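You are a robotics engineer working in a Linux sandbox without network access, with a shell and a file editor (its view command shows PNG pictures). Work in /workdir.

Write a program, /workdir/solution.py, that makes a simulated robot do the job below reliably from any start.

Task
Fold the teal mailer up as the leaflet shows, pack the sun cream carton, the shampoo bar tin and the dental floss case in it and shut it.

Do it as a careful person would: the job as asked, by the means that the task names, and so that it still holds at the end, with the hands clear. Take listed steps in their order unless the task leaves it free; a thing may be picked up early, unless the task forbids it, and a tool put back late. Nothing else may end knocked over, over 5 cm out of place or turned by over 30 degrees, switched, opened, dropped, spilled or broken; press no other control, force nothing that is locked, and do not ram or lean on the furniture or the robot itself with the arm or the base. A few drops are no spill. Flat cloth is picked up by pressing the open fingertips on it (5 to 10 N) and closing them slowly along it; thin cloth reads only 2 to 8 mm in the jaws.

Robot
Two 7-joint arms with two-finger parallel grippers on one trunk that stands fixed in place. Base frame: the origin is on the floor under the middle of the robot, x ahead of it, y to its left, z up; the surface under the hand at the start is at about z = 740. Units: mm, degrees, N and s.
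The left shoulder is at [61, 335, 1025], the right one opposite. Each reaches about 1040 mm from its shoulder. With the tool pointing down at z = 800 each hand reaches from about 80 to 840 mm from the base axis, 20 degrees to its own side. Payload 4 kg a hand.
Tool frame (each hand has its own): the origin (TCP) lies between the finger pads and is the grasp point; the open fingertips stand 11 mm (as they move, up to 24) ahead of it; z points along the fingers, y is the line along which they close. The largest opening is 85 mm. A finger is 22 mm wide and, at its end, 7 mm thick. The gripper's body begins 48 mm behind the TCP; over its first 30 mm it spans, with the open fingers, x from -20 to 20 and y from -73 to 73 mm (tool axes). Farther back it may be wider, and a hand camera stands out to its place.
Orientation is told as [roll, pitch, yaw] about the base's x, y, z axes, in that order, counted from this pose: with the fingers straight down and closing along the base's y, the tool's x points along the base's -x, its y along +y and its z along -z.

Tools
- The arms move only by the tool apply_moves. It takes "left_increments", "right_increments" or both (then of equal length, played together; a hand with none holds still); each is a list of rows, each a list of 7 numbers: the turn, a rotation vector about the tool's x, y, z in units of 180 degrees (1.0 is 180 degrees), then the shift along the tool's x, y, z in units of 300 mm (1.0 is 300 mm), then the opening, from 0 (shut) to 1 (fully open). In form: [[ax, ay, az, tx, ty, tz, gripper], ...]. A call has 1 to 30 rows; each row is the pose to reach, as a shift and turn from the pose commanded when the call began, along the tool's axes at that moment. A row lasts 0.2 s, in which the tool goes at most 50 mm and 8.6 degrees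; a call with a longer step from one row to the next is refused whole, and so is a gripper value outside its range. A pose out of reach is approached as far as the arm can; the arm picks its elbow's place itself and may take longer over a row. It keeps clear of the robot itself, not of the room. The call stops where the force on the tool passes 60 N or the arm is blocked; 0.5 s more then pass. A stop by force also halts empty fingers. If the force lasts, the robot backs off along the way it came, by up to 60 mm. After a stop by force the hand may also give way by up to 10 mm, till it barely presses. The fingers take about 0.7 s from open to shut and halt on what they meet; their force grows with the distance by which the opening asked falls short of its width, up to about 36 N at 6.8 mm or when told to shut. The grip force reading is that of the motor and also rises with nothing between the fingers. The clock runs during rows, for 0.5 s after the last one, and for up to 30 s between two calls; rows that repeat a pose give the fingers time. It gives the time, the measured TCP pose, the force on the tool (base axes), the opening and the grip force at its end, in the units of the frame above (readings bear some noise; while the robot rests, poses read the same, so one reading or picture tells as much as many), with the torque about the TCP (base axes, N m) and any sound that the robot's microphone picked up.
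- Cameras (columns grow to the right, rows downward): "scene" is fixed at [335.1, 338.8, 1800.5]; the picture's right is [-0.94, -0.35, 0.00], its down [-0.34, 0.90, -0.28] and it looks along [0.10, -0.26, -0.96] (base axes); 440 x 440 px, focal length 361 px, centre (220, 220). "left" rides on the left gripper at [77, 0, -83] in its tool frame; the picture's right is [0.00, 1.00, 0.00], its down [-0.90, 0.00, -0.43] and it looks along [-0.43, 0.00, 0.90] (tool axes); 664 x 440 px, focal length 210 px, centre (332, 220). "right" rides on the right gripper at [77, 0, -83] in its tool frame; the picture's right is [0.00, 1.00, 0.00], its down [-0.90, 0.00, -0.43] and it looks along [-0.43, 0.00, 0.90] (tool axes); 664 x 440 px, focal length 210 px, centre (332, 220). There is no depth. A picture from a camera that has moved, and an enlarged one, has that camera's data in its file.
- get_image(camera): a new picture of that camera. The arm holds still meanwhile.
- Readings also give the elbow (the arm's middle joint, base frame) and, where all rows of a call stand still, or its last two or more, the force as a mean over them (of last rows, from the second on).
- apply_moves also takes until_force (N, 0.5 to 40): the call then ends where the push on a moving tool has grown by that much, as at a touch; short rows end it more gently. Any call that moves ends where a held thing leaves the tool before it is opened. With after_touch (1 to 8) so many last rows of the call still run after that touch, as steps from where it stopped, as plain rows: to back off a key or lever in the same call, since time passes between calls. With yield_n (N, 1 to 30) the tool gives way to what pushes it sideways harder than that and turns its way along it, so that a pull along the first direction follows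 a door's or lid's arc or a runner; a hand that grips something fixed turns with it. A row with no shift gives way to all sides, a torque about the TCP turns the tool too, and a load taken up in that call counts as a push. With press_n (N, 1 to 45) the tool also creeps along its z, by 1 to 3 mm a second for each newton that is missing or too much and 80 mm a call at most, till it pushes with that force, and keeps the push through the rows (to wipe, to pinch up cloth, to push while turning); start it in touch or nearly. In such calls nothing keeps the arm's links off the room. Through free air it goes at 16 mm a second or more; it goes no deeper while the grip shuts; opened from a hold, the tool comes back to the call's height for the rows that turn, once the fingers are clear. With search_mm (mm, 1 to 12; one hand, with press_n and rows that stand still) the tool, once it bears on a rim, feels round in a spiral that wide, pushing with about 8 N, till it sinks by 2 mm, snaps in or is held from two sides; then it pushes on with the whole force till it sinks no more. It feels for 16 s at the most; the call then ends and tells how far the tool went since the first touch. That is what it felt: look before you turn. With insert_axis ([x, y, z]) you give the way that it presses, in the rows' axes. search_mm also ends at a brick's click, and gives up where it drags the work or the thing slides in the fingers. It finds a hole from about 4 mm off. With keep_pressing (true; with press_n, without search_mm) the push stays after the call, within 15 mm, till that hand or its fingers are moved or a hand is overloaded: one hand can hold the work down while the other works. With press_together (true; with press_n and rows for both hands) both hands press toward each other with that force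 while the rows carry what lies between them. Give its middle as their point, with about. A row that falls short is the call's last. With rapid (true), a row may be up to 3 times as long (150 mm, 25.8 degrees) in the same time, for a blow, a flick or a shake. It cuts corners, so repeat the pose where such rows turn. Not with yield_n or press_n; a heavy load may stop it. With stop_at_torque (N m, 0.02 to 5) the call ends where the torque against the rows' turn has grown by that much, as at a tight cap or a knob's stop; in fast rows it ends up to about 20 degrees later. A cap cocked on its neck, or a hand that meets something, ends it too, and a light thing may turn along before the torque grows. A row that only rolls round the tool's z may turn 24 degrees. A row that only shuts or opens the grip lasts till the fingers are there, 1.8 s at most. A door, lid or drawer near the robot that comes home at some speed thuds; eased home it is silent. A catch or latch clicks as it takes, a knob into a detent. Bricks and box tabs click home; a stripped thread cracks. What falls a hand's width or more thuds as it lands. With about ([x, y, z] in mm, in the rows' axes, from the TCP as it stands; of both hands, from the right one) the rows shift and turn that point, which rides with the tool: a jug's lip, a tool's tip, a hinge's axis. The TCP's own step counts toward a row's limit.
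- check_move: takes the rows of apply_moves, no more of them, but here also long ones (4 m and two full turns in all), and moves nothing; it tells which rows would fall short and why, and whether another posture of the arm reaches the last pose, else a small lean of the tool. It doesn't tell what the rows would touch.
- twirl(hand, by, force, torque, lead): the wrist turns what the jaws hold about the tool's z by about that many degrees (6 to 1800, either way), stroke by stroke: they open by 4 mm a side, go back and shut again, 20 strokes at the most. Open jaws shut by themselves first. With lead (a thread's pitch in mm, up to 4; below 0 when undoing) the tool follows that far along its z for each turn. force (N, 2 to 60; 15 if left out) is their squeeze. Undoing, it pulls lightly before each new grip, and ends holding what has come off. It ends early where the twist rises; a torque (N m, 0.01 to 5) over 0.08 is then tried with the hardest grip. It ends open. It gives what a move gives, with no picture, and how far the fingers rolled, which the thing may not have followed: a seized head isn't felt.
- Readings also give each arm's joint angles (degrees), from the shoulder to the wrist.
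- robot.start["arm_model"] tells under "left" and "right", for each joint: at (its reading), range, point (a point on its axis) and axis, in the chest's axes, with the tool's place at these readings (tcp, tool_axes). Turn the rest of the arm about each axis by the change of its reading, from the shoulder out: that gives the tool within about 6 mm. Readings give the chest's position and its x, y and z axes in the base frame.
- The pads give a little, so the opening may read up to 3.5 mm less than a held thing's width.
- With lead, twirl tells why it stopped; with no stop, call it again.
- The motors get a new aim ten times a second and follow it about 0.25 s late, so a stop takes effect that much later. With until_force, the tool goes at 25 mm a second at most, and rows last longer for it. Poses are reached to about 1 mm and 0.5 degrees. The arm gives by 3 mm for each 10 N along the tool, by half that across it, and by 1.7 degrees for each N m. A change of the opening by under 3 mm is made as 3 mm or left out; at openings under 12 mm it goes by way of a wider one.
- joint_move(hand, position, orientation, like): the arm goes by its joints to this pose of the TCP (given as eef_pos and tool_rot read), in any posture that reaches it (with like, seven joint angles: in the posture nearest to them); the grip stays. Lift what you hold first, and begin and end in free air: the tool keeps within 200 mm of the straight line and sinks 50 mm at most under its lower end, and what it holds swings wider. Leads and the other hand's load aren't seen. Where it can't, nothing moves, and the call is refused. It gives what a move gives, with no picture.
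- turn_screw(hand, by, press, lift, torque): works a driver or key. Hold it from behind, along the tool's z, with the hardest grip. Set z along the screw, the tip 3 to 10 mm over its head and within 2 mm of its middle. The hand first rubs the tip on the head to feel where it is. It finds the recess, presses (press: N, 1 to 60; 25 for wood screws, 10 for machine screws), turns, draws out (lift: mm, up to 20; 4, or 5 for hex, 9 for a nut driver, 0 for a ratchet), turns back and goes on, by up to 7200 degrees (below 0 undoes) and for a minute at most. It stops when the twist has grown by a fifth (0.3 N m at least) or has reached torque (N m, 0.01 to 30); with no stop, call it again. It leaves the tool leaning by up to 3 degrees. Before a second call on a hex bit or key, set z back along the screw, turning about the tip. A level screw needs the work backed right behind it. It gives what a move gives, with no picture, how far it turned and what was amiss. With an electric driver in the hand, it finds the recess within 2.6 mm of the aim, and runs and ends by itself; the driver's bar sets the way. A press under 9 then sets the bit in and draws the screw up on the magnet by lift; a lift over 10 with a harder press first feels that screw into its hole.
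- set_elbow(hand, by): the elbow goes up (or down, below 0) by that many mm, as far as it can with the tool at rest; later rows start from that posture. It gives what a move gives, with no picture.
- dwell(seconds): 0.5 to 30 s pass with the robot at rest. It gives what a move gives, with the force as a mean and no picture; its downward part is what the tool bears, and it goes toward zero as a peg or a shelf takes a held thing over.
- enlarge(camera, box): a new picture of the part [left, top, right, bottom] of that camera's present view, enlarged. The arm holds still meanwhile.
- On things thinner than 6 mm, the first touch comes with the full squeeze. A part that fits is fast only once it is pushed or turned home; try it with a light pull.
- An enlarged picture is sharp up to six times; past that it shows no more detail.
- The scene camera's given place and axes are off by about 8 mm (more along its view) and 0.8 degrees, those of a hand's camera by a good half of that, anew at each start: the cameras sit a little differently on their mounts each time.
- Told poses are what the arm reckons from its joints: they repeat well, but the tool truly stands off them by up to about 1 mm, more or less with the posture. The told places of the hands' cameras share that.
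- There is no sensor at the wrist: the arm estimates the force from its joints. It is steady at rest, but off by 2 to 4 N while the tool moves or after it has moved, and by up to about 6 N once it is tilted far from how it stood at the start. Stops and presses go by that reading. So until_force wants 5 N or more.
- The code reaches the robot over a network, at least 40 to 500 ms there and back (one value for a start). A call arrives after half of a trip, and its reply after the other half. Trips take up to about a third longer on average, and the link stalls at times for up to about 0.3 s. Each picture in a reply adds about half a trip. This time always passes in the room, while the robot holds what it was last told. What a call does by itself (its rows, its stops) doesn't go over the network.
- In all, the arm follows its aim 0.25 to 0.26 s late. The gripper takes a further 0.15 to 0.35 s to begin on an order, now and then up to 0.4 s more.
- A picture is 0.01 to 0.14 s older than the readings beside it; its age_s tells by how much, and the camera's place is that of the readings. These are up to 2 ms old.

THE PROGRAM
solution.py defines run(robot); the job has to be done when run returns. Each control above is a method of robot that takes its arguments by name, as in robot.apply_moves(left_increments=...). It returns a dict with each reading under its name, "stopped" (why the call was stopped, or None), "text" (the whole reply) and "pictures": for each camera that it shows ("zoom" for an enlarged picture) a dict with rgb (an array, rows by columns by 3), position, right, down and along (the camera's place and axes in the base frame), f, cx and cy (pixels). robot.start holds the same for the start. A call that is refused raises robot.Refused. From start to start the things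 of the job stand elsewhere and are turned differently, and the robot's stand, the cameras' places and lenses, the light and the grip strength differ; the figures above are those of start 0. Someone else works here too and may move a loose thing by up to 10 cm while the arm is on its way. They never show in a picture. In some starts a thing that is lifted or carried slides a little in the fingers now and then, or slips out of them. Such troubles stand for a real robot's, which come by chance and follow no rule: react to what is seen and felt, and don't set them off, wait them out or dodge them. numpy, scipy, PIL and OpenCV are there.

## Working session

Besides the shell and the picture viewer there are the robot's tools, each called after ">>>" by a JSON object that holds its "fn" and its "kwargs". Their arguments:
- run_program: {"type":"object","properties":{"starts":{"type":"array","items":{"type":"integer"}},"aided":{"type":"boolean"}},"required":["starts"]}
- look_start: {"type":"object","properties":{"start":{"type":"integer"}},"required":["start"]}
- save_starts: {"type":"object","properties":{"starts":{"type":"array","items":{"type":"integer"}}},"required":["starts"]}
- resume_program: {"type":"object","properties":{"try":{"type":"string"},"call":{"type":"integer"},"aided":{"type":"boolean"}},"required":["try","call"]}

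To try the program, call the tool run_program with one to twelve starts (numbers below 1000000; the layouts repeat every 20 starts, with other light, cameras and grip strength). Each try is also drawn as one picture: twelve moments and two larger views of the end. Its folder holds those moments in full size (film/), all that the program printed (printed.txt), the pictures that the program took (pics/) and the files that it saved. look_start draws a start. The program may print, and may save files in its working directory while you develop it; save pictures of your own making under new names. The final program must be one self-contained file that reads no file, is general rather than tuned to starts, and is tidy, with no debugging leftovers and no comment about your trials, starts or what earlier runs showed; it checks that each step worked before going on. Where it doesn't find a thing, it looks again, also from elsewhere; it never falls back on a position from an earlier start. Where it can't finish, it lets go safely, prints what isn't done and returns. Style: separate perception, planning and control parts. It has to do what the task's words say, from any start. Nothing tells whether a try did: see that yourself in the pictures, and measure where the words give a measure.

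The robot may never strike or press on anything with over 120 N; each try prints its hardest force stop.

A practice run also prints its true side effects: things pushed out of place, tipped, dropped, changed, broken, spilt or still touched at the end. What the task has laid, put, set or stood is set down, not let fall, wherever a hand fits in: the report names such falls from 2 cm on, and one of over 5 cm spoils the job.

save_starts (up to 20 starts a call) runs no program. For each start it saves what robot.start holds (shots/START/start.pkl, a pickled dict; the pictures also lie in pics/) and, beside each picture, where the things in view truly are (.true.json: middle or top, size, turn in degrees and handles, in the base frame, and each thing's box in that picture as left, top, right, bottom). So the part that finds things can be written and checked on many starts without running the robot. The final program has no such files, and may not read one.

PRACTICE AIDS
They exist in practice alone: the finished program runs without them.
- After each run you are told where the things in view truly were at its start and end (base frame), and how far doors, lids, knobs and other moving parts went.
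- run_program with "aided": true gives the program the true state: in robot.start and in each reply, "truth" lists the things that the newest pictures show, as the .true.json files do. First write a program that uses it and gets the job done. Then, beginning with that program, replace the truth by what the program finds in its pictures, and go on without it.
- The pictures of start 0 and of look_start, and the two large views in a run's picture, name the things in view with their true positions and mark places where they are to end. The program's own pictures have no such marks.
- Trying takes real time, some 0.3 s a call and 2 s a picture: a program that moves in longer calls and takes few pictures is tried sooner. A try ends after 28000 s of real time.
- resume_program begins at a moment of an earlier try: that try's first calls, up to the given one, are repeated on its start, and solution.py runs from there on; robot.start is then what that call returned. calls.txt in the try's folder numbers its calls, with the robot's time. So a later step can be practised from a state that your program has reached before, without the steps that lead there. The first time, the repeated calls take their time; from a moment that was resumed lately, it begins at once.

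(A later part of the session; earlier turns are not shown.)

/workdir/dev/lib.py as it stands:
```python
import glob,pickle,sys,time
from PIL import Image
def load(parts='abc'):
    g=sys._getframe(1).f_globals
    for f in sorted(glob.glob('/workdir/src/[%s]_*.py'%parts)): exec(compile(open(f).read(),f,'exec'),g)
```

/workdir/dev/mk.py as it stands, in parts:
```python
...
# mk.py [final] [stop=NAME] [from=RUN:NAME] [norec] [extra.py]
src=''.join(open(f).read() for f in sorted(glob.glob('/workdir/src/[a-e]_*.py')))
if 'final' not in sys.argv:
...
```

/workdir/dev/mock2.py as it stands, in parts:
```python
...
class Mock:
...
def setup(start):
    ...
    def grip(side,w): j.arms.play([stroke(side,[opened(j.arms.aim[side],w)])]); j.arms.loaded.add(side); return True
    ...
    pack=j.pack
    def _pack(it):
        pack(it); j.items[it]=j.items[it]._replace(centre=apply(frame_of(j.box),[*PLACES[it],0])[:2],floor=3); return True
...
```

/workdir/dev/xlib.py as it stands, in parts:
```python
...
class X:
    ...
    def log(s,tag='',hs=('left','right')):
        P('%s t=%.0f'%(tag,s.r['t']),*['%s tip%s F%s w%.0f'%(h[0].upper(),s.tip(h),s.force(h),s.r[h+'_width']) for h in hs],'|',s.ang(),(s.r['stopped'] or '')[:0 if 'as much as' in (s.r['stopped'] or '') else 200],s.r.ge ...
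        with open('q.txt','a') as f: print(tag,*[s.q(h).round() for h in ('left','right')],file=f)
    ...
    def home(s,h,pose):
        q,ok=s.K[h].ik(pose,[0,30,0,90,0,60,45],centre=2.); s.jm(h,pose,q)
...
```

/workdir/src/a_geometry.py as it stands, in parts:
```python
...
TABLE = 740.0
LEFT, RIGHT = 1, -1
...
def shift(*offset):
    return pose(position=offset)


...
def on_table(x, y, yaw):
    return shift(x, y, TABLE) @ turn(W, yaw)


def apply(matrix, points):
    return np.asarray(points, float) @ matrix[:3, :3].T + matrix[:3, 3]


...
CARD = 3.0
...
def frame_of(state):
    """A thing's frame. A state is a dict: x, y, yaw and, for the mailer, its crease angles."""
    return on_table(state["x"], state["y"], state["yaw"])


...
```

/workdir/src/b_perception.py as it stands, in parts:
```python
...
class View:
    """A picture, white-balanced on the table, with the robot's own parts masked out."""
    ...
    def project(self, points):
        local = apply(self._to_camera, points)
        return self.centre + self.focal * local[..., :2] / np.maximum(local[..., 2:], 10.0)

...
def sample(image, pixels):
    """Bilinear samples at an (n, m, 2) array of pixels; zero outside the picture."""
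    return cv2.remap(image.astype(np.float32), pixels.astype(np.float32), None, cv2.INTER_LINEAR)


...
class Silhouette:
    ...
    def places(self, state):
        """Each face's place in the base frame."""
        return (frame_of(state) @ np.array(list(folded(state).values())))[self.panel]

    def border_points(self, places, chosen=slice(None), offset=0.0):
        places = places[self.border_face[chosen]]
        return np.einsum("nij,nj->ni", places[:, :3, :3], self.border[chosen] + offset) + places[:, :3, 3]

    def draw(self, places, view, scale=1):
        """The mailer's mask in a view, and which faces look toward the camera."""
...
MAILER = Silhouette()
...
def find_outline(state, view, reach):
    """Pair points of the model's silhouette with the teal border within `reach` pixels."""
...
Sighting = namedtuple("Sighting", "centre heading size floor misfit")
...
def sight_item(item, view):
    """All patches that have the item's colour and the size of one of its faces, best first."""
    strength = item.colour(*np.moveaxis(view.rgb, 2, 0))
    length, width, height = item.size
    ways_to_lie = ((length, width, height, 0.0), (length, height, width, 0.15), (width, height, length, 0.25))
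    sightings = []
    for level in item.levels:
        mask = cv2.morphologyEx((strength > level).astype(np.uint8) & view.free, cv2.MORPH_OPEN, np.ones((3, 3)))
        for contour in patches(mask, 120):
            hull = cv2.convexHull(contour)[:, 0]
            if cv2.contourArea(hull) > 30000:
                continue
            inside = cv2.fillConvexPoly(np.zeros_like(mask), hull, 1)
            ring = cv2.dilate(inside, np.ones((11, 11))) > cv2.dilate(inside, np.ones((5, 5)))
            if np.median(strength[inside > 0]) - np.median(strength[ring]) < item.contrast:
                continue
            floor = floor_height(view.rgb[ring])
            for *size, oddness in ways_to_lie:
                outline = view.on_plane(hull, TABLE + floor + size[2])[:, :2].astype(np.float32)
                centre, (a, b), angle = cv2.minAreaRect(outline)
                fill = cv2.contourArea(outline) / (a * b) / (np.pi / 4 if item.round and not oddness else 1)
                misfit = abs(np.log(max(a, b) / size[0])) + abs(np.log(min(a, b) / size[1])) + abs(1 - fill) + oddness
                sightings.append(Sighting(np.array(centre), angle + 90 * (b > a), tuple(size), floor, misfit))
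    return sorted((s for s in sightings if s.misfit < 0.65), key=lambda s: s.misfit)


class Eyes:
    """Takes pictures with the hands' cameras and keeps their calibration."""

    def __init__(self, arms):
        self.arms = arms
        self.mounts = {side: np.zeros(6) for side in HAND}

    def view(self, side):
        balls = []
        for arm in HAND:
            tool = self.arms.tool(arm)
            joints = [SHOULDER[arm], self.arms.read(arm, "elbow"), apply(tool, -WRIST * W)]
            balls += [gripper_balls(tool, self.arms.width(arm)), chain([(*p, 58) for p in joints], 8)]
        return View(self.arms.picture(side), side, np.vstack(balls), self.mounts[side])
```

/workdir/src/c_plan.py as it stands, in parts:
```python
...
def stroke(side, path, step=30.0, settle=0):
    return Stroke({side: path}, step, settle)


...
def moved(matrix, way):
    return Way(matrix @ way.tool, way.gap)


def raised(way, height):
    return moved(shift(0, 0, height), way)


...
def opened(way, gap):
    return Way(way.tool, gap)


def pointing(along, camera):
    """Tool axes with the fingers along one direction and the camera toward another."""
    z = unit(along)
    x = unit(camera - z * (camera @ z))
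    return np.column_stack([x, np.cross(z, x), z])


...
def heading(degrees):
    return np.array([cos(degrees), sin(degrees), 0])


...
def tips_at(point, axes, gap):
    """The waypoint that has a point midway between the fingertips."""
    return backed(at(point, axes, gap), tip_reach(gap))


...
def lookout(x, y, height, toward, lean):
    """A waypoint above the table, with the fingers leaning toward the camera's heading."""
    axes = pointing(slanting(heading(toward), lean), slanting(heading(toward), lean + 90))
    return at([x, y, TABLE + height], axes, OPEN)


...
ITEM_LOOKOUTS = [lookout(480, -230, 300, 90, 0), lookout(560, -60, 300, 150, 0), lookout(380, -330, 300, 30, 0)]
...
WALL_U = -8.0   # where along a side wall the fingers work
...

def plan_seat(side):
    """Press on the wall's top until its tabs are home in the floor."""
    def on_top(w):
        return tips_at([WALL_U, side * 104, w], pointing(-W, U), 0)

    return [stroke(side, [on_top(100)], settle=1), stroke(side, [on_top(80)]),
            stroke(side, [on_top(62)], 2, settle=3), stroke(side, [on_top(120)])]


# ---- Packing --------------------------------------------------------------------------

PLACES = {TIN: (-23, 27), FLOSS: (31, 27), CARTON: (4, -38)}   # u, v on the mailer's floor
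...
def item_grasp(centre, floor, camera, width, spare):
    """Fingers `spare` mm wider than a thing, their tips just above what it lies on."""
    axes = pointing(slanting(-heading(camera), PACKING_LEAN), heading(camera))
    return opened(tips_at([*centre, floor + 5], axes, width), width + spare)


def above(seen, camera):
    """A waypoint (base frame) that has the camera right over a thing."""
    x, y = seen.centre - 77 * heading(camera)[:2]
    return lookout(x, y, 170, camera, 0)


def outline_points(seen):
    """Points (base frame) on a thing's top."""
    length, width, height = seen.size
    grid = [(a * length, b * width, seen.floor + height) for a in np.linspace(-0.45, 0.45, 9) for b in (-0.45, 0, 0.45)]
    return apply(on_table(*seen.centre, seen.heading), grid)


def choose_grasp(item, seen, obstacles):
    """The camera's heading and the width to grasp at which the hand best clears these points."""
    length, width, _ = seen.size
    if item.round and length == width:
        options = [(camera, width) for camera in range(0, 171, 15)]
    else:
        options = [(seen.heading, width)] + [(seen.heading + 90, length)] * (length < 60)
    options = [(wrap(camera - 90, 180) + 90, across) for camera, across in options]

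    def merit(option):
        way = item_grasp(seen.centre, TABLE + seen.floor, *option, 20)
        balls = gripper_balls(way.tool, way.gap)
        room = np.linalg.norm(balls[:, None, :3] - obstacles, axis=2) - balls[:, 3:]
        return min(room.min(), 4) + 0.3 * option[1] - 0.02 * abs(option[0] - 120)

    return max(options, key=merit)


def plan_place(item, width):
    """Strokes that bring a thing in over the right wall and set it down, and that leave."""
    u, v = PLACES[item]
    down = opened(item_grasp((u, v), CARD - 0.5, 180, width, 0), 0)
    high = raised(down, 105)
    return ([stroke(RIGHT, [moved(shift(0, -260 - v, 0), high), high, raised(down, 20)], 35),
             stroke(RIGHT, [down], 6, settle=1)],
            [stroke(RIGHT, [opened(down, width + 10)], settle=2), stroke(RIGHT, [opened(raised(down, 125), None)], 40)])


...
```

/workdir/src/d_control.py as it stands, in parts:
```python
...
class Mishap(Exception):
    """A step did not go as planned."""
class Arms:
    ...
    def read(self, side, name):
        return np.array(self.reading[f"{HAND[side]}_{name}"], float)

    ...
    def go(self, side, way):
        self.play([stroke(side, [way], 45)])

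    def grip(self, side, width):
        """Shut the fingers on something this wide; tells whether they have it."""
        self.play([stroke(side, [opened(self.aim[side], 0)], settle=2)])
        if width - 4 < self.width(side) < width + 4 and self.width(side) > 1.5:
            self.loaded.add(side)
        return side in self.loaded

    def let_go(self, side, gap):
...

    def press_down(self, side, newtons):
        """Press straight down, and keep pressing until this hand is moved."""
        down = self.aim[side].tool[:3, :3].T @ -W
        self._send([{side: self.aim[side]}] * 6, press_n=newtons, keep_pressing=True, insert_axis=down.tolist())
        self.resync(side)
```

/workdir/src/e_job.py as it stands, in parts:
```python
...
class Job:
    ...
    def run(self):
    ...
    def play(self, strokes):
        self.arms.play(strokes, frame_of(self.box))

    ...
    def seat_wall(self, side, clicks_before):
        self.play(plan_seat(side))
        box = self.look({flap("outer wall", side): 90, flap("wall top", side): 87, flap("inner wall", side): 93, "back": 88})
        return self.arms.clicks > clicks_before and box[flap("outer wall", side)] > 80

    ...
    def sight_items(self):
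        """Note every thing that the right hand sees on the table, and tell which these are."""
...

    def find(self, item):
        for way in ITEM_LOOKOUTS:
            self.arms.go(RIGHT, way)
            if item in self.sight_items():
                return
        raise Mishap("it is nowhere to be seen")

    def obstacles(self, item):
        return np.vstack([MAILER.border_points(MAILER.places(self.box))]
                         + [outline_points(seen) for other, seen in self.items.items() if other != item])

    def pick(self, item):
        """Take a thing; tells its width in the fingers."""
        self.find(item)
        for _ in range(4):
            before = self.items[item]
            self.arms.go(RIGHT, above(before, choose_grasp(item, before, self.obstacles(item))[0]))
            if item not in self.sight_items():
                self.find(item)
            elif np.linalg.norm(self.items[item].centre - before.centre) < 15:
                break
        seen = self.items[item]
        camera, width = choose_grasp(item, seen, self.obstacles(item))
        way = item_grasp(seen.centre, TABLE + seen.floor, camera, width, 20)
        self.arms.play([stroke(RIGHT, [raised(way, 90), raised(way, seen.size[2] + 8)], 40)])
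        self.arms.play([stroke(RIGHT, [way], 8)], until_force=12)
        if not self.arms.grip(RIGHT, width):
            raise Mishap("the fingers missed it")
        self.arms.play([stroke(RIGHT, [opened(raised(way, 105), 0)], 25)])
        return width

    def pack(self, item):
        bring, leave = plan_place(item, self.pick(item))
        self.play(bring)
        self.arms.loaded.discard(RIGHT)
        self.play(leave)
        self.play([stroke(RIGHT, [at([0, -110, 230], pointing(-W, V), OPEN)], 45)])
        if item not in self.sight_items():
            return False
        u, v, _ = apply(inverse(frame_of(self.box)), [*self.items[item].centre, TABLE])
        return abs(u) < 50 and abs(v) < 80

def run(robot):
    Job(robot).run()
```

```bash
cd /workdir && grep -E "LOOK|SEE|==|!!| e[0-9]| q\[|click|stopped" runs/035_start2/log.txt | cut -c1-170
```

```text
== find the mailer call 0 t=0 edge None
14 LOOK find 6: s0.74 err[0.5 0.3 -0.1] 0.3s
== fold up the front wall call 14 t=31 edge 263
17 LOOK fit_ 2: s0.97 err[0.7 -0.2 0.2] 0.1s
26 LOOK fit_ 2: s0.96 err[0.4 -0.9 -0.4] 0.1s
30 fold_front R[-107 -38 34] F[-6 1 0] w0 e5 F=62  
31 fold_front R[-38 -38 35] F[-5 -4 9] w0 e6 F=141 rFE=-11 lFE=-11  
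34 fold_front L[44 -30 95] F[0 2 0] w0 e14  
38 LOOK fit_ 2: s0.95 err[-0.0 -1.0 -0.4] F=83/82 0.1s
== fold up the back wall call 38 t=76 edge 263
43 LOOK fit_ 1: s0.95 err[0.4 -0.0 0.2] 0.0s
48 fold_back L[171 127 107] F[8 2 3] w3 e4 R[-70 -39 35] F[-6 -3 0] w3 B=14 rW=1 F=100 L=25 lG=10 [-5 1 1 9]  
50 fold_back L[16 127 135] F[1 6 12] w3 e5 R[-74 -39 36] F[-4 -2 -1] w3 B=122 F=81 L=-26 [-3 2 1 0]  
51 fold_back L[0 126 123] F[1 5 14] w3 e6 R[-74 -39 36] F[-4 -2 0] w3 B=137 rO=-1 L=-40 lBE=-2 [-2 1 1 0]  
57 LOOK fit_ 1: s0.88 err[1.7 -0.1 0.3] B=71/71 L=-22/-22 0.1s
== fold in the left ears call 57 t=115 edge 263
67 LOOK fit_ 1: s0.85 err[1.9 -0.8 -0.0] lBE=86/88 lFE=85/85 0.1s
== fold in the right ears call 67 t=138 edge 263
70 LOOK fit_ 1: s0.89 err[1.5 0.4 0.1] 0.0s
75 LOOK fit_ 2: s0.93 err[0.5 -1.1 -0.0] 0.1s
82 fold_ears R[-157 -148 40] F[1 -1 -1] w85 q[-10 105 -65 130 6 -36 102] [-1 3 0 0]  
83 fold_ears R[-69 -66 40] F[4 -2 0] w70 q[-5 106 -72 109 5 -18 101] B=68 rFE=140 [-2 2 0 0]  
84 fold_ears R[-59 -59 40] F[2 0 -2] w20 q[-6 105 -73 108 5 -16 101] rFE=160 [-1 2 0 0]  
85 fold_ears R[-61 -190 39] F[1 -2 -2] w85 q[-14 83 -62 121 -3 -16 94] rFE=85  
87 LOOK fit_ 1: s0.93 err[0.7 -1.4 -0.3] rBE=85/84 rFE=86/85 0.1s
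== lock the right wall call 87 t=173 edge 263
99 LOOK fit_ 2: s0.92 err[0.9 -0.9 -0.1] 0.1s
107 lock_right_wall R[-9 -116 124] F[0 -2 1] w0 q[1 67 -77 97 -109 -36 86] rO=86 rBE=89 rW=4 rFE=89 rI=4  
108 lock_right_wall R[-9 -100 98] F[2 -4 1] w56 q[10 67 -74 88 -113 -46 88] rO=90 rW=32 rI=13 lBE=91 lFE=88 [-2 0 0 1]  
109 lock_right_wall R[-9 -88 68] F[0 -1 3] w61 q[20 69 -70 76 -116 -57 91] rW=76 rI=11 lFE=86 [-1 1 0 0]  
110 lock_right_wall R[-9 -89 48] F[-1 1 4] w50 q[28 71 -67 65 -118 -69 94] rW=98 rI=22  
111 lock_right_wall R[-9 -96 7] F[-1 0 4] w39 q[36 75 -63 54 -118 -78 97] rI=62  
112 lock_right_wall R[-9 -101 6] F[-2 -2 1] w25 q[35 75 -63 55 -118 -78 97] rW=74 rI=98 lBE=87 lFE=83 [-1 0 0 0]  stopped in row 4 (right hand): the held thing left the t
113 lock_right_wall R[-8 -105 7] F[-1 2 1] w9 q[34 74 -63 56 -118 -78 97] rW=70 rI=110 [1 0 0 0]  
114 lock_right_wall R[-8 -105 9] F[-2 2 0] w42 q[34 74 -63 56 -118 -78 97] rW=78 rI=102  
115 lock_right_wall R[-8 -105 100] F[1 0 -1] w42 q[35 68 -66 52 -122 -86 99]  
118 seat_wall R[-8 -104 99] F[-3 1 0] w0 q[35 68 -66 51 -122 -86 100]  
119 seat_wall R[-7 -104 80] F[-1 0 0] w0 q[35 69 -65 52 -121 -84 99]  
120 seat_wall R[-8 -103 76] F[-2 -3 20] w0 e14 q[35 70 -65 53 -121 -83 98] B=86 rW=88 F=88 rI=91 click, click 
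121 seat_wall R[-8 -104 121] F[-1 1 1] w0 q[36 67 -66 49 -123 -89 100]  
122 park R[0 -242 233] F[-1 -2 -2] w85 q[-14 93 -123 108 -94 -72 176]  
125 LOOK fit_ 2: s0.94 err[0.3 -0.1 0.3] B=87/87 rO=89/90 rW=88/88 rI=93/91 0.1s
== lock the left wall call 125 t=251 edge 263
130 LOOK fit_ 1: s0.93 err[0.8 -0.2 0.2] 0.1s
146 seat_wall L[-7 104 75] F[-7 -1 28] w0 e13 lI=86 lW=95 click, click 
149 LOOK fit_ 1: s0.93 err[1.3 -0.7 0.0] B=90/89 lO=94/90 lW=87/94 lI=93/85 0.1s
152 LOOK fit_ 1: s0.93 err[1.2 -1.4 0.1] lW=87/94 lI=93/85 0.1s
157 LOOK fit_ 2: s0.92 err[2.6 -0.9 -0.2] lW=87/94 lI=93/85 0.1s
== pack the shampoo bar tin call 157 t=300 edge 263
159 SEE shamp m0.09 [0 1] h138 f6 denta m0.06 [-1 -1] h99 f6 sun c m0.18 [0 3] h4 f6
161 SEE shamp m0.05 [0 -1] h120 f6 denta m0.08 [0 -2] h97 f6 sun c m0.11 [0 2] h3 f6
171 SEE denta m0.23 [-181 349] h39 f3
!! Could not pack the shampoo bar tin: it does not look right
174 LOOK fit_ 2: s0.91 err[3.1 -1.1 -0.1] lW=87/94 lI=93/85 0.1s
176 SEE denta m0.05 [-1 -1] h97 f6 sun c m0.20 [-1 3] h4 f6
178 SEE denta m0.07 [-1 1] h96 f6 sun c m0.37 [0 7] h4 f6
180 SEE sun c m0.32 [-11 -3] h4 f6
!! Could not pack the shampoo bar tin: it is nowhere to be seen
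183 LOOK fit_ 2: s0.92 err[2.8 -1.2 -0.1] lW=87/94 lI=93/85 0.1s
185 SEE denta m0.05 [-1 -1] h97 f6 sun c m0.22 [-1 3] h4 f6
187 SEE denta m0.08 [0 1] h98 f6 sun c m0.37 [-1 7] h4 f6
189 SEE sun c m0.34 [-12 -3] h4 f6
!! Could not pack the shampoo bar tin: it is nowhere to be seen
!! Not done: pack the shampoo bar tin, pack the dental floss case, pack the sun cream carton, fold the tuck flap, fold in the right wing, fold in the left wing, shut the 
== end t=348 B=89 rO=90 rBE=90 rW=88 F=90 rFE=90 rI=92 L=-21 rG=1 lBE=90 lI=85 lW=94 lFE=90 lO=90 lG=1 T=-0
```

```bash
cd /workdir && ls runs/035_start2/pics/*.png | tail -14 | tr '\n' ' '; cat > dev/rv.py <<'E'
from lib import *; load()
def getrec(run): return pickle.load(open(glob.glob('/workdir/runs/%s*/rec.pkl'%run)[0],'rb'))
def mkview(d):
    orig=View._free_of; View._free_of=lambda s,b:np.unpackbits(d['free']).reshape(440,664)
    v=View(d['pic'],d['side'],[],d['mount']); View._free_of=orig; return v
def show(v,state=None,k=150):
    im=np.clip(v.rgb*k,0,255).astype(np.uint8); im[v.free==0]//=2; im=np.ascontiguousarray(im)
    if state:
        m,_=MAILER.draw(MAILER.places(state),v); c,_=cv2.findContours(m,cv2.RETR_LIST,1); cv2.drawContours(im,c,-1,(255,0,0),1)
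    return im
def save(ims,cols=2):
    ims=ims+[0*ims[0]]*(-len(ims)%cols); Image.fromarray(np.vstack([np.hstack(ims[i:i+cols]) for i in range(0,len(ims),cols)])).save('/tmp/m.png')
if __name__=='__main__':
    ims=[]
    for r in getrec(sys.argv[1]):
        for d in r['views']:
            if str(d['n']) in sys.argv[2:]: ims.append(show(mkview(d),r.get('fit')))
    save(ims)
E
cd dev; python3 rv.py 035 171 161 156 157
```

```text
runs/035_start2/pics/191_right.png runs/035_start2/pics/193_right.png runs/035_start2/pics/195_right.png runs/035_start2/pics/206_right.png runs/035_start2/pics/208_left.png runs/035_start2/pics/209_right.png runs/035_start2/pics/211_right.png runs/035_start2/pics/213_right.png runs/035_start2/pics/216_right.png runs/035_start2/pics/218_left.png runs/035_start2/pics/219_right.png runs/035_start2/pics/221_right.png runs/035_start2/pics/223_right.png runs/035_start2/pics/225_right.png 
```

View /tmp/m.png

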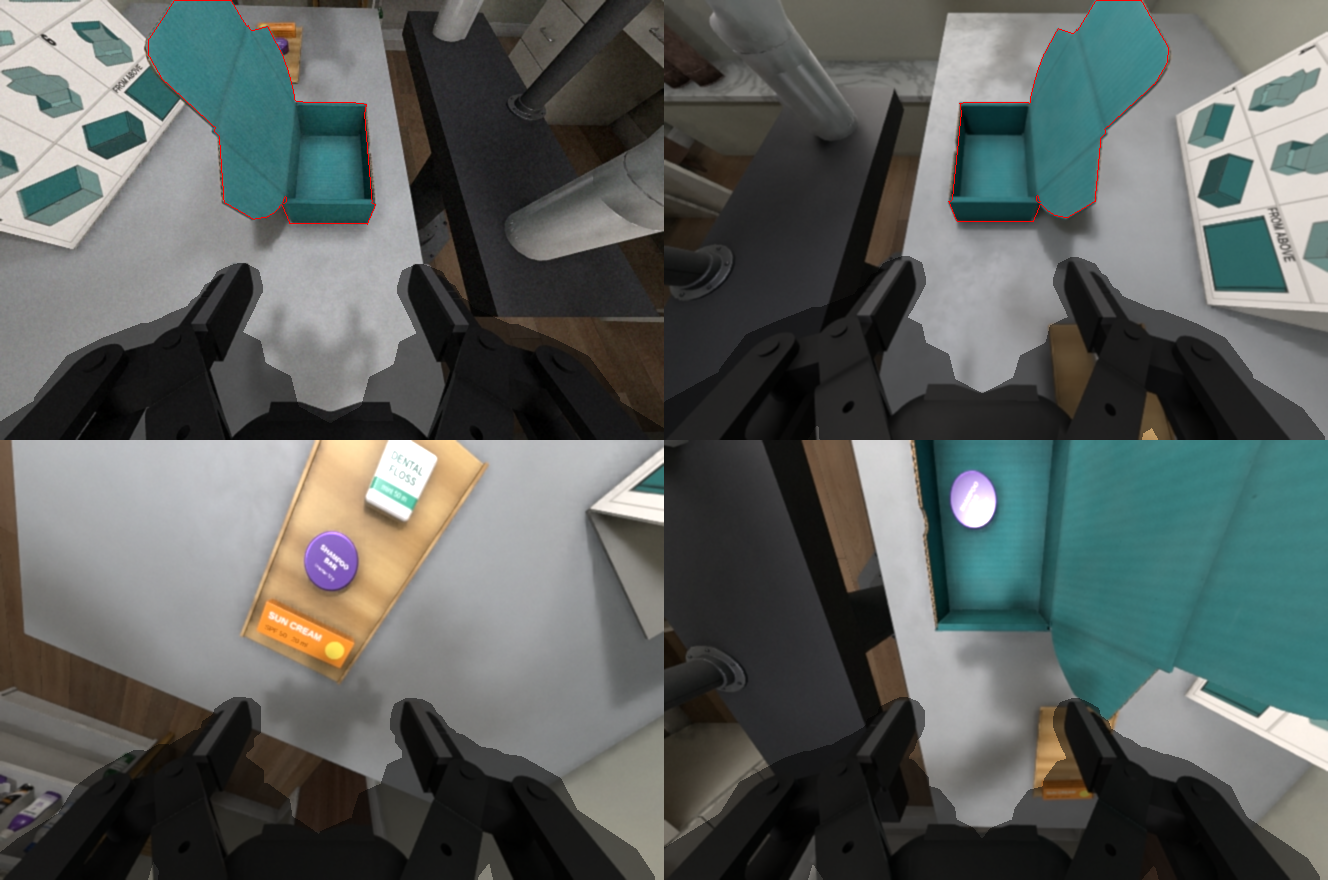

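```bash
cd /workdir/dev; cat > z1.py <<'E'
from rv import *
r=[r for r in getrec(sys.argv[1]) if str(r['views'][-1]['n'])==sys.argv[2]][0]; ims=[]
for d in r['views']:
    v=mkview(d); st=r['fit']; o=find_outline(st,v,4); pl=MAILER.places(st); px=v.project(MAILER.border_points(pl,o.chosen))
    c=v.project(apply(frame_of(st),[20,0,50])).astype(int); x0,y0=max(0,c[0]-85),max(0,c[1]-85); K=4
    im=cv2.resize(np.clip(np.asarray(d['pic']['rgb'],float)/255,0,1)[y0:y0+170,x0:x0+170]**.6*255,None,fx=K,fy=K,interpolation=cv2.INTER_CUBIC).clip(0,255).astype(np.uint8)
    for p in px: cv2.circle(im,tuple(((p-[x0,y0]+.5)*K).astype(int)),1,(255,0,0),-1)
    for p in o.found: cv2.circle(im,tuple(((p-[x0,y0]+.5)*K).astype(int)),1,(255,255,0),-1)
    ims.append(im)
print({k:(round(r['fit'].get(k,0),1),round(v,1)) for k,v in r['truth'].items() if k in('x','y','yaw','front','back','lid','tuck')})
save(ims)
E
python3 z1.py 035 157
```

```text
{'x': (np.float64(421.6), 419.0), 'y': (np.float64(200.1), 201.0), 'yaw': (np.float64(-0.2), 0.0), 'back': (np.float64(91.3), 89.2), 'front': (np.float64(90.4), 90.3), 'lid': (np.float64(-23.1), -20.9), 'tuck': (0, -0.0)}
```

View /tmp/m.png

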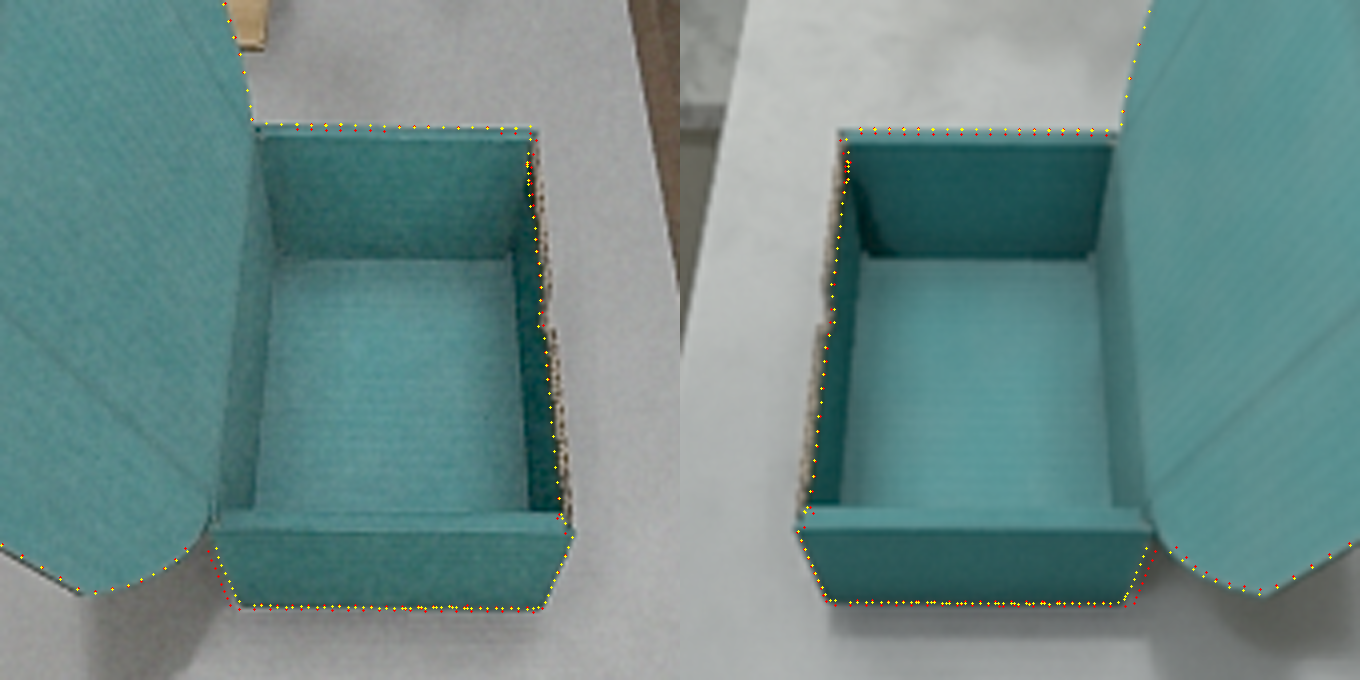

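```bash
cd /workdir/dev && cat > ed.py <<'E'
def sub(f,a,b,count=1):
    p='/workdir/src/'+[n for n in('a_geometry.py','b_perception.py','c_plan.py','d_control.py','e_job.py') if n[0]==f][0]; s=open(p).read()
    assert a in s,('missing',a[:60]); assert count==0 or s.count(a)==count,('count',s.count(a),a[:60]); open(p,'w').write(s.replace(a,b))
def cut(f,a,b,new):
    p='/workdir/src/'+[n for n in('a_geometry.py','b_perception.py','c_plan.py','d_control.py','e_job.py') if n[0]==f][0]; s=open(p).read()
    i=s.index(a); j=s.index(b,i+1) if b else len(s); open(p,'w').write(s[:i]+new+s[j:])
E
python3 - <<'E'
from ed import *
sub('b',"misfit = abs(np.log(max(a, b) / size[0])) + abs(np.log(min(a, b) / size[1])) + abs(1 - fill) + oddness",
 "misfit = abs(np.log(max(a, b) / size[0])) + abs(np.log(min(a, b) / size[1])) + 2 * abs(1 - fill) + oddness")
sub('b','''class Eyes:''','''def outline_points(seen):
    """Points on a thing's top."""
    length, width, height = seen.size
    grid = [(a * length, b * width, seen.floor + height) for a in np.linspace(-0.45, 0.45, 9) for b in (-0.45, 0, 0.45)]
    return apply(on_table(*seen.centre, seen.heading), grid)


def covers_card(seen, view):
    """Whether something hides the teal card at this place; unlike its colour, that shows through glare."""
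    points = outline_points(seen._replace(size=(0.7 * seen.size[0], 0.7 * seen.size[1], seen.size[2])))
    return sample(view.teal, view.project(points)[None]).mean() < 0.45


class Eyes:''')
cut('c','def above(','def choose_grasp','''def above(seen, camera, box):
    """A waypoint (base frame) that has the camera right over a thing, and clears the mailer's lid."""
    x, y = seen.centre - 77 * heading(camera)[:2]
    near_mailer = np.linalg.norm(seen.centre - [box["x"], box["y"]]) < 280
    return lookout(x, y, 280 if near_mailer else 170, camera, 0)


def over_mailer(box, aside=0.0):
    """A waypoint (base frame) that shows the inside of the mailer."""
    return lookout(box["x"] - 15, box["y"] - 60 + aside, 280, 90, 15)


''')
cut('c','def plan_seat','# ---- Packing','''def on_wall_top(side, height):
    """The shut fingers this far above a rolled wall, which they press until its tabs are home."""
    return tips_at([WALL_U, side * 104, 76 + height], pointing(-W, U), 0)


''')
sub('d','''    def press_down(''','''    def push(self, side, way, newtons, step):
        """Go toward a waypoint until the force has grown by so much; tells whether it did."""
        try:
            self.play([stroke(side, [way], step)], until_force=newtons)
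        except Mishap:
            return True
        return False

    def press_down(''')
sub('d','''        if width - 4 < self.width(side) < width + 4 and self.width(side) > 1.5:
            self.loaded.add(side)
        return side in self.loaded
''','''        if self.has(side, width):
            self.loaded.add(side)
        return side in self.loaded

    def has(self, side, width):
        return max(1.5, width - 5) < self.width(side) < width + 4
''')
sub('e','''        self.play(plan_seat(side))
''','''        self.play([stroke(side, [on_wall_top(side, 24)], settle=1), stroke(side, [on_wall_top(side, 4)])])
        self.arms.push(side, moved(frame_of(self.box), on_wall_top(side, -18)), 18, 1.0)
        self.play([stroke(side, [on_wall_top(side, 45)])])
''')
cut('e','    def find(self, item)','def run(robot)','''    def find(self, item):
        """Look for a thing from one place after another."""
        for way in [*ITEM_LOOKOUTS, over_mailer(self.box), over_mailer(self.box, 70)]:
            self.arms.go(RIGHT, way)
            if item in self.sight_items():
                return
        raise Mishap("it is nowhere to be seen")

    def choose_grasp(self, item):
        others = [outline_points(seen) for other, seen in self.items.items() if other != item]
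        return choose_grasp(item, self.items[item], np.vstack([MAILER.border_points(MAILER.places(self.box)), *others]))

    def locate(self, item):
        """Sight a thing from right above it or, where that shows only glare, from nearby."""
        if item not in self.items:
            self.find(item)
        for _ in range(4):
            before = self.items[item]
            way = above(before, self.choose_grasp(item)[0], self.box)
            for aside in (0, 70):
                self.arms.go(RIGHT, moved(shift(0, -aside, 0), way))
                if item in self.sight_items():
                    break
            else:
                self.find(item)
            if np.linalg.norm(self.items[item].centre - before.centre) < 15:
                break
        return self.items[item]

    def pick(self, item):
        """Take a thing; tells its width in the fingers."""
        seen = self.locate(item)
        camera, width = self.choose_grasp(item)
        way = item_grasp(seen.centre, TABLE + seen.floor, camera, width, 20)
        self.arms.play([stroke(RIGHT, [raised(way, 100), raised(way, seen.size[2] + 8)], 40)])
        if self.arms.push(RIGHT, way, 12, 5) or not self.arms.grip(RIGHT, width):
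            raise Mishap("the fingers missed it")
        self.arms.play([stroke(RIGHT, [opened(raised(way, 105), 0)], 25)])
        return width

    def pack(self, item):
        width = self.pick(item)
        bring, leave = plan_place(item, width)
        self.play(bring)
        if not self.arms.has(RIGHT, width):
            raise Mishap("it slipped out of the fingers")
        self.arms.loaded.discard(RIGHT)
        self.play(leave)
        centre = apply(frame_of(self.box), [*PLACES[item], 0])[:2]
        self.items[item] = Sighting(centre, self.box["yaw"], self.items[item].size, CARD, 0)
        self.arms.go(RIGHT, over_mailer(self.box))
        return covers_card(self.items[item], self.eyes.view(RIGHT))


''')
E
sed -i 's/raised(down, 125), None)\], 40)/raised(down, 200), None)], 40)/' ../src/c_plan.py
sed -i "s/    def _pack(it):/    j.eyes.view=lambda s:None; globals()['covers_card']=lambda *a:True\n    def _pack(it):/" mock2.py
python3 mock2.py 16 8 2| grep -v "table -17\|box 8 left back\|shut/park (12) box" | cut -c1-150; python3 mk.py
```

```text
start 16
Could not pack the shampoo bar tin: it slipped out of the fingers
Could not pack the shampoo bar tin: it slipped out of the fingers
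Could not pack the shampoo bar tin: it slipped out of the fingers
Not done: pack the shampoo bar tin, pack the dental floss case, pack the sun cream carton, fold the tuck flap, fold in the right wing, fold in the lef
151 calls 273 s
start 8
Could not pack the shampoo bar tin: it slipped out of the fingers
Could not pack the shampoo bar tin: it slipped out of the fingers
Could not pack the shampoo bar tin: it slipped out of the fingers
Not done: pack the shampoo bar tin, pack the dental floss case, pack the sun cream carton, fold the tuck flap, fold in the right wing, fold in the lef
151 calls 272 s
start 2
Could not pack the shampoo bar tin: it slipped out of the fingers
Could not pack the shampoo bar tin: it slipped out of the fingers
Could not pack the shampoo bar tin: it slipped out of the fingers
Not done: pack the shampoo bar tin, pack the dental floss case, pack the sun cream carton, fold the tuck flap, fold in the right wing, fold in the lef
151 calls 275 s
07:11:36 1520 lines
```

```bash
cd /workdir/dev && sed -i "s/    j.eyes.view=lambda s:None;/    j.arms.has=lambda *a:True; j.eyes.view=lambda s:None;/" mock2.py; python3 mock2.py 16 15 2| grep -v "table -17\|box 8 left back\|shut/park (12) box" | cut -c1-150; cat > lg <<'E'
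#!/bin/bash
# lg RUN [regex]
for d in /workdir/runs/$1*; do echo "## $(basename $d)"; grep -E "${2:-LOOK|SEE|== end|!!|stopped}" $d/log.txt | cut -c1-${W:-160}; done
E
chmod +x lg
```

```text
start 16
The mailer is folded, packed and shut.
201 calls 362 s
start 15
The mailer is folded, packed and shut.
201 calls 362 s
start 2
The mailer is folded, packed and shut.
201 calls 364 s
```

>>> {"fn": "run_program", "kwargs": {"starts": [6,19], "aided": true}}

```text
start 6: the program ran to its end; ended at 531 s after 291 calls; force stops 0; side effects: none; picture: runs/036_start6/film.png
truly, at the start (base frame, mm): teal mailer middle [366.0, 186.0, 741.0], turned -75.0 degrees; sun cream carton middle [348.0, -212.0, 756.0], turned -95.0 degrees; teal mailer inside top [370.0, 187.0, 743.0], turned -75.0 degrees; shampoo bar tin middle [429.0, -212.0, 755.0], turned -106.0 degrees; dental floss case middle [510.0, -243.0, 754.0], turned -92.0 degrees; toiletry board middle [432.0, -224.0, 745.0], turned -98.0 degrees; teal mailer right inner wall middle [424.0, -31.0, 741.0], turned to 0.0 degrees (shut 90.0, open 0.0); teal mailer back wall middle [466.0, 213.0, 741.0], turned to -0.0 degrees (shut 90.0, open 0.0); teal mailer right wall top middle [414.0, 7.0, 741.0], turned to 0.0 degrees (shut 90.0, open 0.0); teal mailer lid middle [563.0, 239.0, 741.0], turned to 0.0 degrees (shut 90.0, open 0.0); teal mailer left back ear middle [429.0, 343.0, 741.0], turned to 0.0 degrees (shut 90.0, open 0.0); teal mailer left lid wing middle [532.0, 359.0, 741.0], turned to 0.0 degrees (shut 90.0, open 0.0); teal mailer right outer wall middle [403.0, 46.0, 741.0], turned to 0.0 degrees (shut 90.0, open 0.0); teal mailer right back ear middle [499.0, 82.0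, 741.0], turned to 0.0 degrees (shut 90.0, open 0.0); teal mailer right lid wing middle [596.0, 119.0, 741.0], turned to 0.0 degrees (shut 90.0, open 0.0); teal mailer tuck flap middle [658.0, 264.0, 741.0], turned to -0.0 degrees (shut 90.0, open 0.0)
truly, at the end (base frame, mm): toiletry board middle [432.0, -224.0, 745.0], turned -98.0 degrees; teal mailer front wall middle [446.0, 70.0, 778.0], turned to 89.3 degrees (shut 90.0, open 0.0); teal mailer back wall middle [448.0, 203.0, 778.0], turned to 91.0 degrees (shut 90.0, open 0.0); teal mailer lid middle [447.0, 138.0, 812.0], turned to 91.0 degrees (shut 90.0, open 0.0); teal mailer right wall top middle [552.0, 136.0, 815.0], turned to 86.7 degrees (shut 90.0, open 0.0); teal mailer left wall top middle [341.0, 139.0, 815.0], turned to 86.5 degrees (shut 90.0, open 0.0); teal mailer left lid wing middle [349.0, 139.0, 785.0], turned to 89.2 degrees (shut 90.0, open 0.0); teal mailer right inner wall middle [548.0, 136.0, 779.0], turned to 92.8 degrees (shut 90.0, open 0.0); teal mailer left inner wall middle [345.0, 139.0, 779.0], turned to 92.9 degrees (shut 90.0, open 0.0); teal mailer right outer wall middle [555.0, 136.0, 778.0], turned to 89.6 degrees (shut 90.0, open 0.0); teal mailer left outer wall middle [338.0, 139.0, 778.0], turned to 89.6 degrees (shut 90.0, open 0.0)
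truly, parts that move: teal mailer right inner wall turns from 90 (shut) to 0 (open) degrees: 0 at the start, 0 to 109.9 on the way, 92.8 at the end; teal mailer back wall turns from 90 (shut) to 0 (open) degrees: -0 at the start, -0 to 140 on the way, 91 at the end; teal mailer right wall top turns from 90 (shut) to 0 (open) degrees: 0 at the start, 0 to 98.7 on the way, 86.7 at the end; teal mailer lid turns from 90 (shut) to 0 (open) degrees: 0 at the start, -43.2 to 91 on the way, 91 at the end; teal mailer left back ear turns from 90 (shut) to 0 (open) degrees: 0 at the start, -8.2 to 160.6 on the way, 89.6 at the end; teal mailer left lid wing turns from 90 (shut) to 0 (open) degrees: 0 at the start, -0.3 to 166.2 on the way, 89.2 at the end; teal mailer right outer wall turns from 90 (shut) to 0 (open) degrees: 0 at the start, -0.9 to 90.3 on the way, 89.6 at the end; teal mailer right back ear turns from 90 (shut) to 0 (open) degrees: 0 at the start, -0.8 to 158.8 on the way, 89.6 at the end
Could not pack the sun cream carton: stopped in row 16 (right hand): the held thing left the tool; the commanded pose is now the measured one
Could not pack the sun cream carton: stopped in row 7 (right hand): the held thing left the tool; the commanded pose is now the measured one
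The mailer is folded, packed and shut.

start 19: the program ran to its end; ended at 486 s after 257 calls; force stops 0; side effects: none; picture: runs/036_start19/film.png
truly, at the start (base frame, mm): teal mailer middle [391.0, 73.0, 741.0], turned -109.0 degrees; sun cream carton middle [428.0, -271.0, 756.0], turned -96.0 degrees; teal mailer inside top [395.0, 71.0, 743.0], turned -109.0 degrees; shampoo bar tin middle [508.0, -272.0, 755.0], turned -107.0 degrees; dental floss case middle [589.0, -305.0, 754.0], turned -93.0 degrees; toiletry board middle [511.0, -284.0, 745.0], turned -99.0 degrees; teal mailer front wall middle [294.0, 106.0, 741.0], turned to 0.0 degrees (shut 90.0, open 0.0); teal mailer right outer wall middle [345.0, -65.0, 741.0], turned to 0.0 degrees (shut 90.0, open 0.0); teal mailer back wall middle [489.0, 40.0, 741.0], turned to -0.0 degrees (shut 90.0, open 0.0); teal mailer right front ear middle [252.0, -23.0, 741.0], turned to -0.0 degrees (shut 90.0, open 0.0); teal mailer right lid wing middle [546.0, -111.0, 741.0], turned to 0.0 degrees (shut 90.0, open 0.0); teal mailer right back ear middle [445.0, -88.0, 741.0], turned to 0.0 degrees (shut 90.0, open 0.0); teal mailer right wall top middle [333.0, -102.0, 741.0], turned to 0.0 degrees (shut 90.0, open 0.0); teal mailer left outer wall middle [438.0, 210.0, 741.0], turned to 0.0 degrees (shut 90.0, open 0.0); teal mailer left front ear middle [338.0, 233.0, 741.0], turned to -0.0 degrees (shut 90.0, open 0.0); teal mailer right inner wall middle [320.0, -140.0, 741.0], turned to 0.0 degrees (shut 90.0, open 0.0)
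truly, at the end (base frame, mm): teal mailer front wall middle [452.0, 74.0, 778.0], turned to 89.3 degrees (shut 90.0, open 0.0); teal mailer back wall middle [453.0, 206.0, 778.0], turned to 91.0 degrees (shut 90.0, open 0.0); teal mailer tuck flap middle [452.0, 77.0, 777.0], turned to 88.6 degrees (shut 90.0, open 0.0); teal mailer lid middle [452.0, 141.0, 812.0], turned to 91.1 degrees (shut 90.0, open 0.0); toiletry board middle [512.0, -284.0, 745.0], turned -99.0 degrees; teal mailer left wall top middle [347.0, 142.0, 815.0], turned to 86.4 degrees (shut 90.0, open 0.0); teal mailer right wall top middle [557.0, 140.0, 815.0], turned to 86.9 degrees (shut 90.0, open 0.0); teal mailer left lid wing middle [355.0, 142.0, 785.0], turned to 89.2 degrees (shut 90.0, open 0.0); teal mailer left inner wall middle [351.0, 142.0, 779.0], turned to 93.1 degrees (shut 90.0, open 0.0); teal mailer right inner wall middle [554.0, 140.0, 779.0], turned to 92.6 degrees (shut 90.0, open 0.0); teal mailer left outer wall middle [344.0, 142.0, 778.0], turned to 89.6 degrees (shut 90.0, open 0.0); teal mailer right outer wall middle [561.0, 140.0, 778.0], turned to 89.6 degrees (shut 90.0, open 0.0)
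truly, parts that move: teal mailer front wall turns from 90 (shut) to 0 (open) degrees: 0 at the start, 0 to 141.7 on the way, 89.3 at the end; teal mailer right outer wall turns from 90 (shut) to 0 (open) degrees: 0 at the start, -0.1 to 90.3 on the way, 89.6 at the end; teal mailer back wall turns from 90 (shut) to 0 (open) degrees: -0 at the start, -0.1 to 139.7 on the way, 91 at the end; teal mailer right front ear turns from 90 (shut) to 0 (open) degrees: -0 at the start, -13.7 to 159.7 on the way, 89.6 at the end; teal mailer right lid wing turns from 90 (shut) to 0 (open) degrees: 0 at the start, 0 to 166.5 on the way, 90.2 at the end; teal mailer right back ear turns from 90 (shut) to 0 (open) degrees: 0 at the start, -0.7 to 162.4 on the way, 89.6 at the end; teal mailer right wall top turns from 90 (shut) to 0 (open) degrees: 0 at the start, -0.2 to 99.5 on the way, 86.9 at the end; teal mailer left outer wall turns from 90 (shut) to 0 (open) degrees: 0 at the start, -0.1 to 90.3 on the way, 89.6 at the end
The mailer is folded, packed and shut.
```

```bash
cd /workdir/dev; sed -n '/== pack the sun/,/== fold the tuck/p' ../runs/036_start6/log.txt | cut -c1-150; ./lg 036 'LOOK' | cut -c1-90 | awk '{printf "%s | ", $0} /##/{print ""}' | sed 's/LOOK //g; s/ 0\.[0-9]s//g'
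```

```text
== pack the sun cream carton call 183 t=342 edge 215
184 locate R[-76 -493 157] F[-1 2 3] w83  
185 SEE sun c m0.17 [1 -2] h86 f6
186 pick R[-69 -414 43] F[-2 2 2] w56  
187 pick R[-69 -414 14] F[0 1 0] w56  
188 pick R[-69 -414 11] F[0 1 1] w35  
189 pick R[-69 -414 116] F[-1 3 2] w35  
190 pack R[4 -156 111] F[0 2 1] w0 e145 thud stopped in row 16 (right hand): the held thing left the tool; the commanded
!! Could not pack the sun cream carton: stopped in row 16 (right hand): the held thing left the tool; the commanded pose is now the measured one
191 back_off R[4 -155 111] F[-1 2 1] w15  
192 back_off R[-5 -155 181] F[-1 3 1] w15  
193 back_off R[-5 -155 196] F[-1 2 1] w15  
194 park R[0 -242 233] F[0 1 2] w85  
196 LOOK fit_ 2: s0.90 err[2.2 -1.0 -0.3] 0.1s
197 locate R[-76 -491 159] F[0 1 0] w85  
198 SEE
199 locate R[-76 -561 160] F[-2 2 2] w85  
200 SEE
201 find R[61 -429 289] F[-1 2 1] w85  
202 SEE
203 find R[141 -259 289] F[-1 4 1] w85  
204 SEE sun c m0.09 [3 -2] h0 f0
205 locate R[-71 -217 270] F[0 3 2] w85  
206 SEE denta m0.09 [1 0] h91 f3 shamp m0.20 [0 -4] h91 f3 sun c m0.09 [3 1] h1 f0
207 pick R[6 -213 37] F[1 3 1] w56  
208 pick R[6 -214 8] F[0 1 1] w56  
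209 pick R[5 -214 5] F[0 1 1] w35  
210 pick R[5 -214 109] F[-1 2 0] w35  
211 pack R[4 -229 109] F[0 2 0] w19 e188 thud stopped in row 7 (right hand): the held thing left the tool; the commanded 
!! Could not pack the sun cream carton: stopped in row 7 (right hand): the held thing left the tool; the commanded pose is now the measured one
212 back_off R[4 -228 110] F[1 1 0] w34  
213 back_off R[10 -221 180] F[0 0 0] w34  
214 back_off R[10 -221 198] F[0 3 1] w34  
215 park R[0 -241 234] F[-1 0 2] w85  
217 LOOK fit_ 2: s0.90 err[3.2 -0.9 -0.3] 0.1s
218 locate R[-72 -216 269] F[-2 1 1] w85 [-3 1 0 0]  
219 SEE denta m0.09 [0 0] h91 f3 shamp m0.19 [1 -4] h118 f3 sun c m0.07 [2 1] h37 f0
220 pick R[5 -226 38] F[0 2 2] w56 [-2 1 0 0]  
221 pick R[5 -226 9] F[0 3 1] w56 [-1 1 1 0]  
222 pick R[4 -227 5] F[0 4 1] w35  
223 pick R[4 -227 111] F[0 3 2] w35  
224 pack R[4 -39 29] F[-1 2 1] w35  
225 pack R[4 -39 9] F[-1 2 1] w35  
226 pack R[4 -39 10] F[-1 1 0] w46  
227 pack R[5 -38 209] F[-1 2 2] w46  
228 pack R[-14 -58 270] F[-1 0 2] w85  
== fold the tuck flap call 229 t=420 edge 215
## 036_start19 | 
14 find 6: s0.43 err[0.0 0.1 -0.0] | 18 fit_ 2: s0.96 err[0.7 -0.2 -0.2] | 27 fit_ 2: s0.96 err[0.0 1.2 -0.9] | 39 fit_ 2: s0.93 err[-0.3 0.3 -0.3] F=83/82 | 44 fit_ 1: s0.94 err[0.9 0.0 -0.7] | 58 fit_ 1: s0.85 err[1.3 0.9 -0.4] B=73/72 L=-24/-23 | 68 fit_ 1: s0.81 err[1.9 0.4 -0.3] lBE=85/86 lFE=85/84 | 71 fit_ 1: s0.90 err[1.6 1.1 0.2] | 76 fit_ 2: s0.92 err[0.3 -0.2 -1.0] | 88 fit_ 1: s0.95 err[-0.7 -1.1 -0.7] rBE=85/85 rFE=85/85 | 100 fit_ 2: s0.93 err[0.4 -0.2 -0.6] | 125 fit_ 2: s0.95 err[0.3 -0.1 -0.3] B=88/87 rO=90/90 rW=88/88 rI=93/92 | 130 fit_ 1: s0.92 err[1.8 -0.1 -0.5] | 149 fit_ 1: s0.93 err[0.8 0.5 -0.6] B=91/89 lO=96/90 lW=87/87 lI=93/93 | 152 fit_ 1: s0.91 err[1.5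 0.5 -0.0] lO=97/90 | 157 fit_ 2: s0.94 err[1.8 -0.9 -0.2] | 206 fit_ 1: s0.86 err[0.8 -0.5 -1.1] T=59/59 | 212 fit_ 1: s0.88 err[0.1 -0.2 -0.9] rG=88/91 | 217 fit_ 2: s0.87 err[1.5 -0.6 -0.7] | 225 fit_ 1: s0.82 err[2.2 -0.5 0.2] lG=88/90 | 228 fit_ 1: s0.89 err[-0.6 0.9 -0.6] | 233 fit_ 2: s0.92 err[-0.5 1.3 -0.7] | 257 fit_ 2: s0.92 err[-0.4 -0.1 -0.2] L=91/91 T=87/89 lG=90/89 rG=90/90 | ## 036_start6 | 
14 find 6: s0.56 err[2.6 -0.4 0.1] | 18 fit_ 2: s0.91 err[1.5 -2.2 0.5] | 27 fit_ 2: s0.88 err[1.9 -1.7 0.2] | 39 fit_ 2: s0.89 err[2.0 -2.4 0.1] F=83/82 | 44 fit_ 1: s0.95 err[0.6 0.0 0.3] | 58 fit_ 1: s0.82 err[0.8 -1.6 0.6] B=72/71 L=-22/-22 | 68 fit_ 1: s0.76 err[2.0 -0.9 0.7] lBE=86/85 lFE=85/85 | 71 fit_ 1: s0.89 err[2.2 0.1 0.2] | 76 fit_ 2: s0.91 err[1.3 -1.1 0.2] | 88 fit_ 1: s0.94 err[2.9 -1.8 0.5] rBE=85/83 rFE=86/86 | 100 fit_ 2: s0.90 err[2.2 -0.9 0.6] | 125 fit_ 2: s0.91 err[0.6 -0.6 -0.1] B=87/88 lBE=88/81 rO=90/90 rW=88/87 rI=93/92 0.1 | 130 fit_ 1: s0.93 err[0.4 0.1 0.6] lBE=88/81 | 149 fit_ 1: s0.93 err[1.0 -1.5 0.8] B=89/89 lO=95/90 lW=87/87 lI=93/92 | 152 fit_ 1: s0.92 err[1.3 -1.4 0.8] lO=95/90 | 157 fit_ 2: s0.90 err[2.0 -1.2 -0.3] | 196 fit_ 2: s0.90 err[2.2 -1.0 -0.3] | 217 fit_ 2: s0.90 err[3.2 -0.9 -0.3] | 240 fit_ 1: s0.81 err[2.5 -0.9 0.1] T=57/57 | 246 fit_ 1: s0.71 err[3.7 -0.3 -0.6] rG=87/90 | 251 fit_ 2: s0.65 err[3.7 -1.3 0.5] | 259 fit_ 1: s0.69 err[2.8 -2.1 1.2] lG=87/89 | 262 fit_ 1: s0.92 err[-1.6 -0.4 0.2] | 267 fit_ 2: s0.90 err[-0.7 -0.9 0.1] | 291 fit_ 2: s0.90 err[-1.4 1.2 0.9] L=90/91 T=91/89 lG=90/89 rG=90/89 | 
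```

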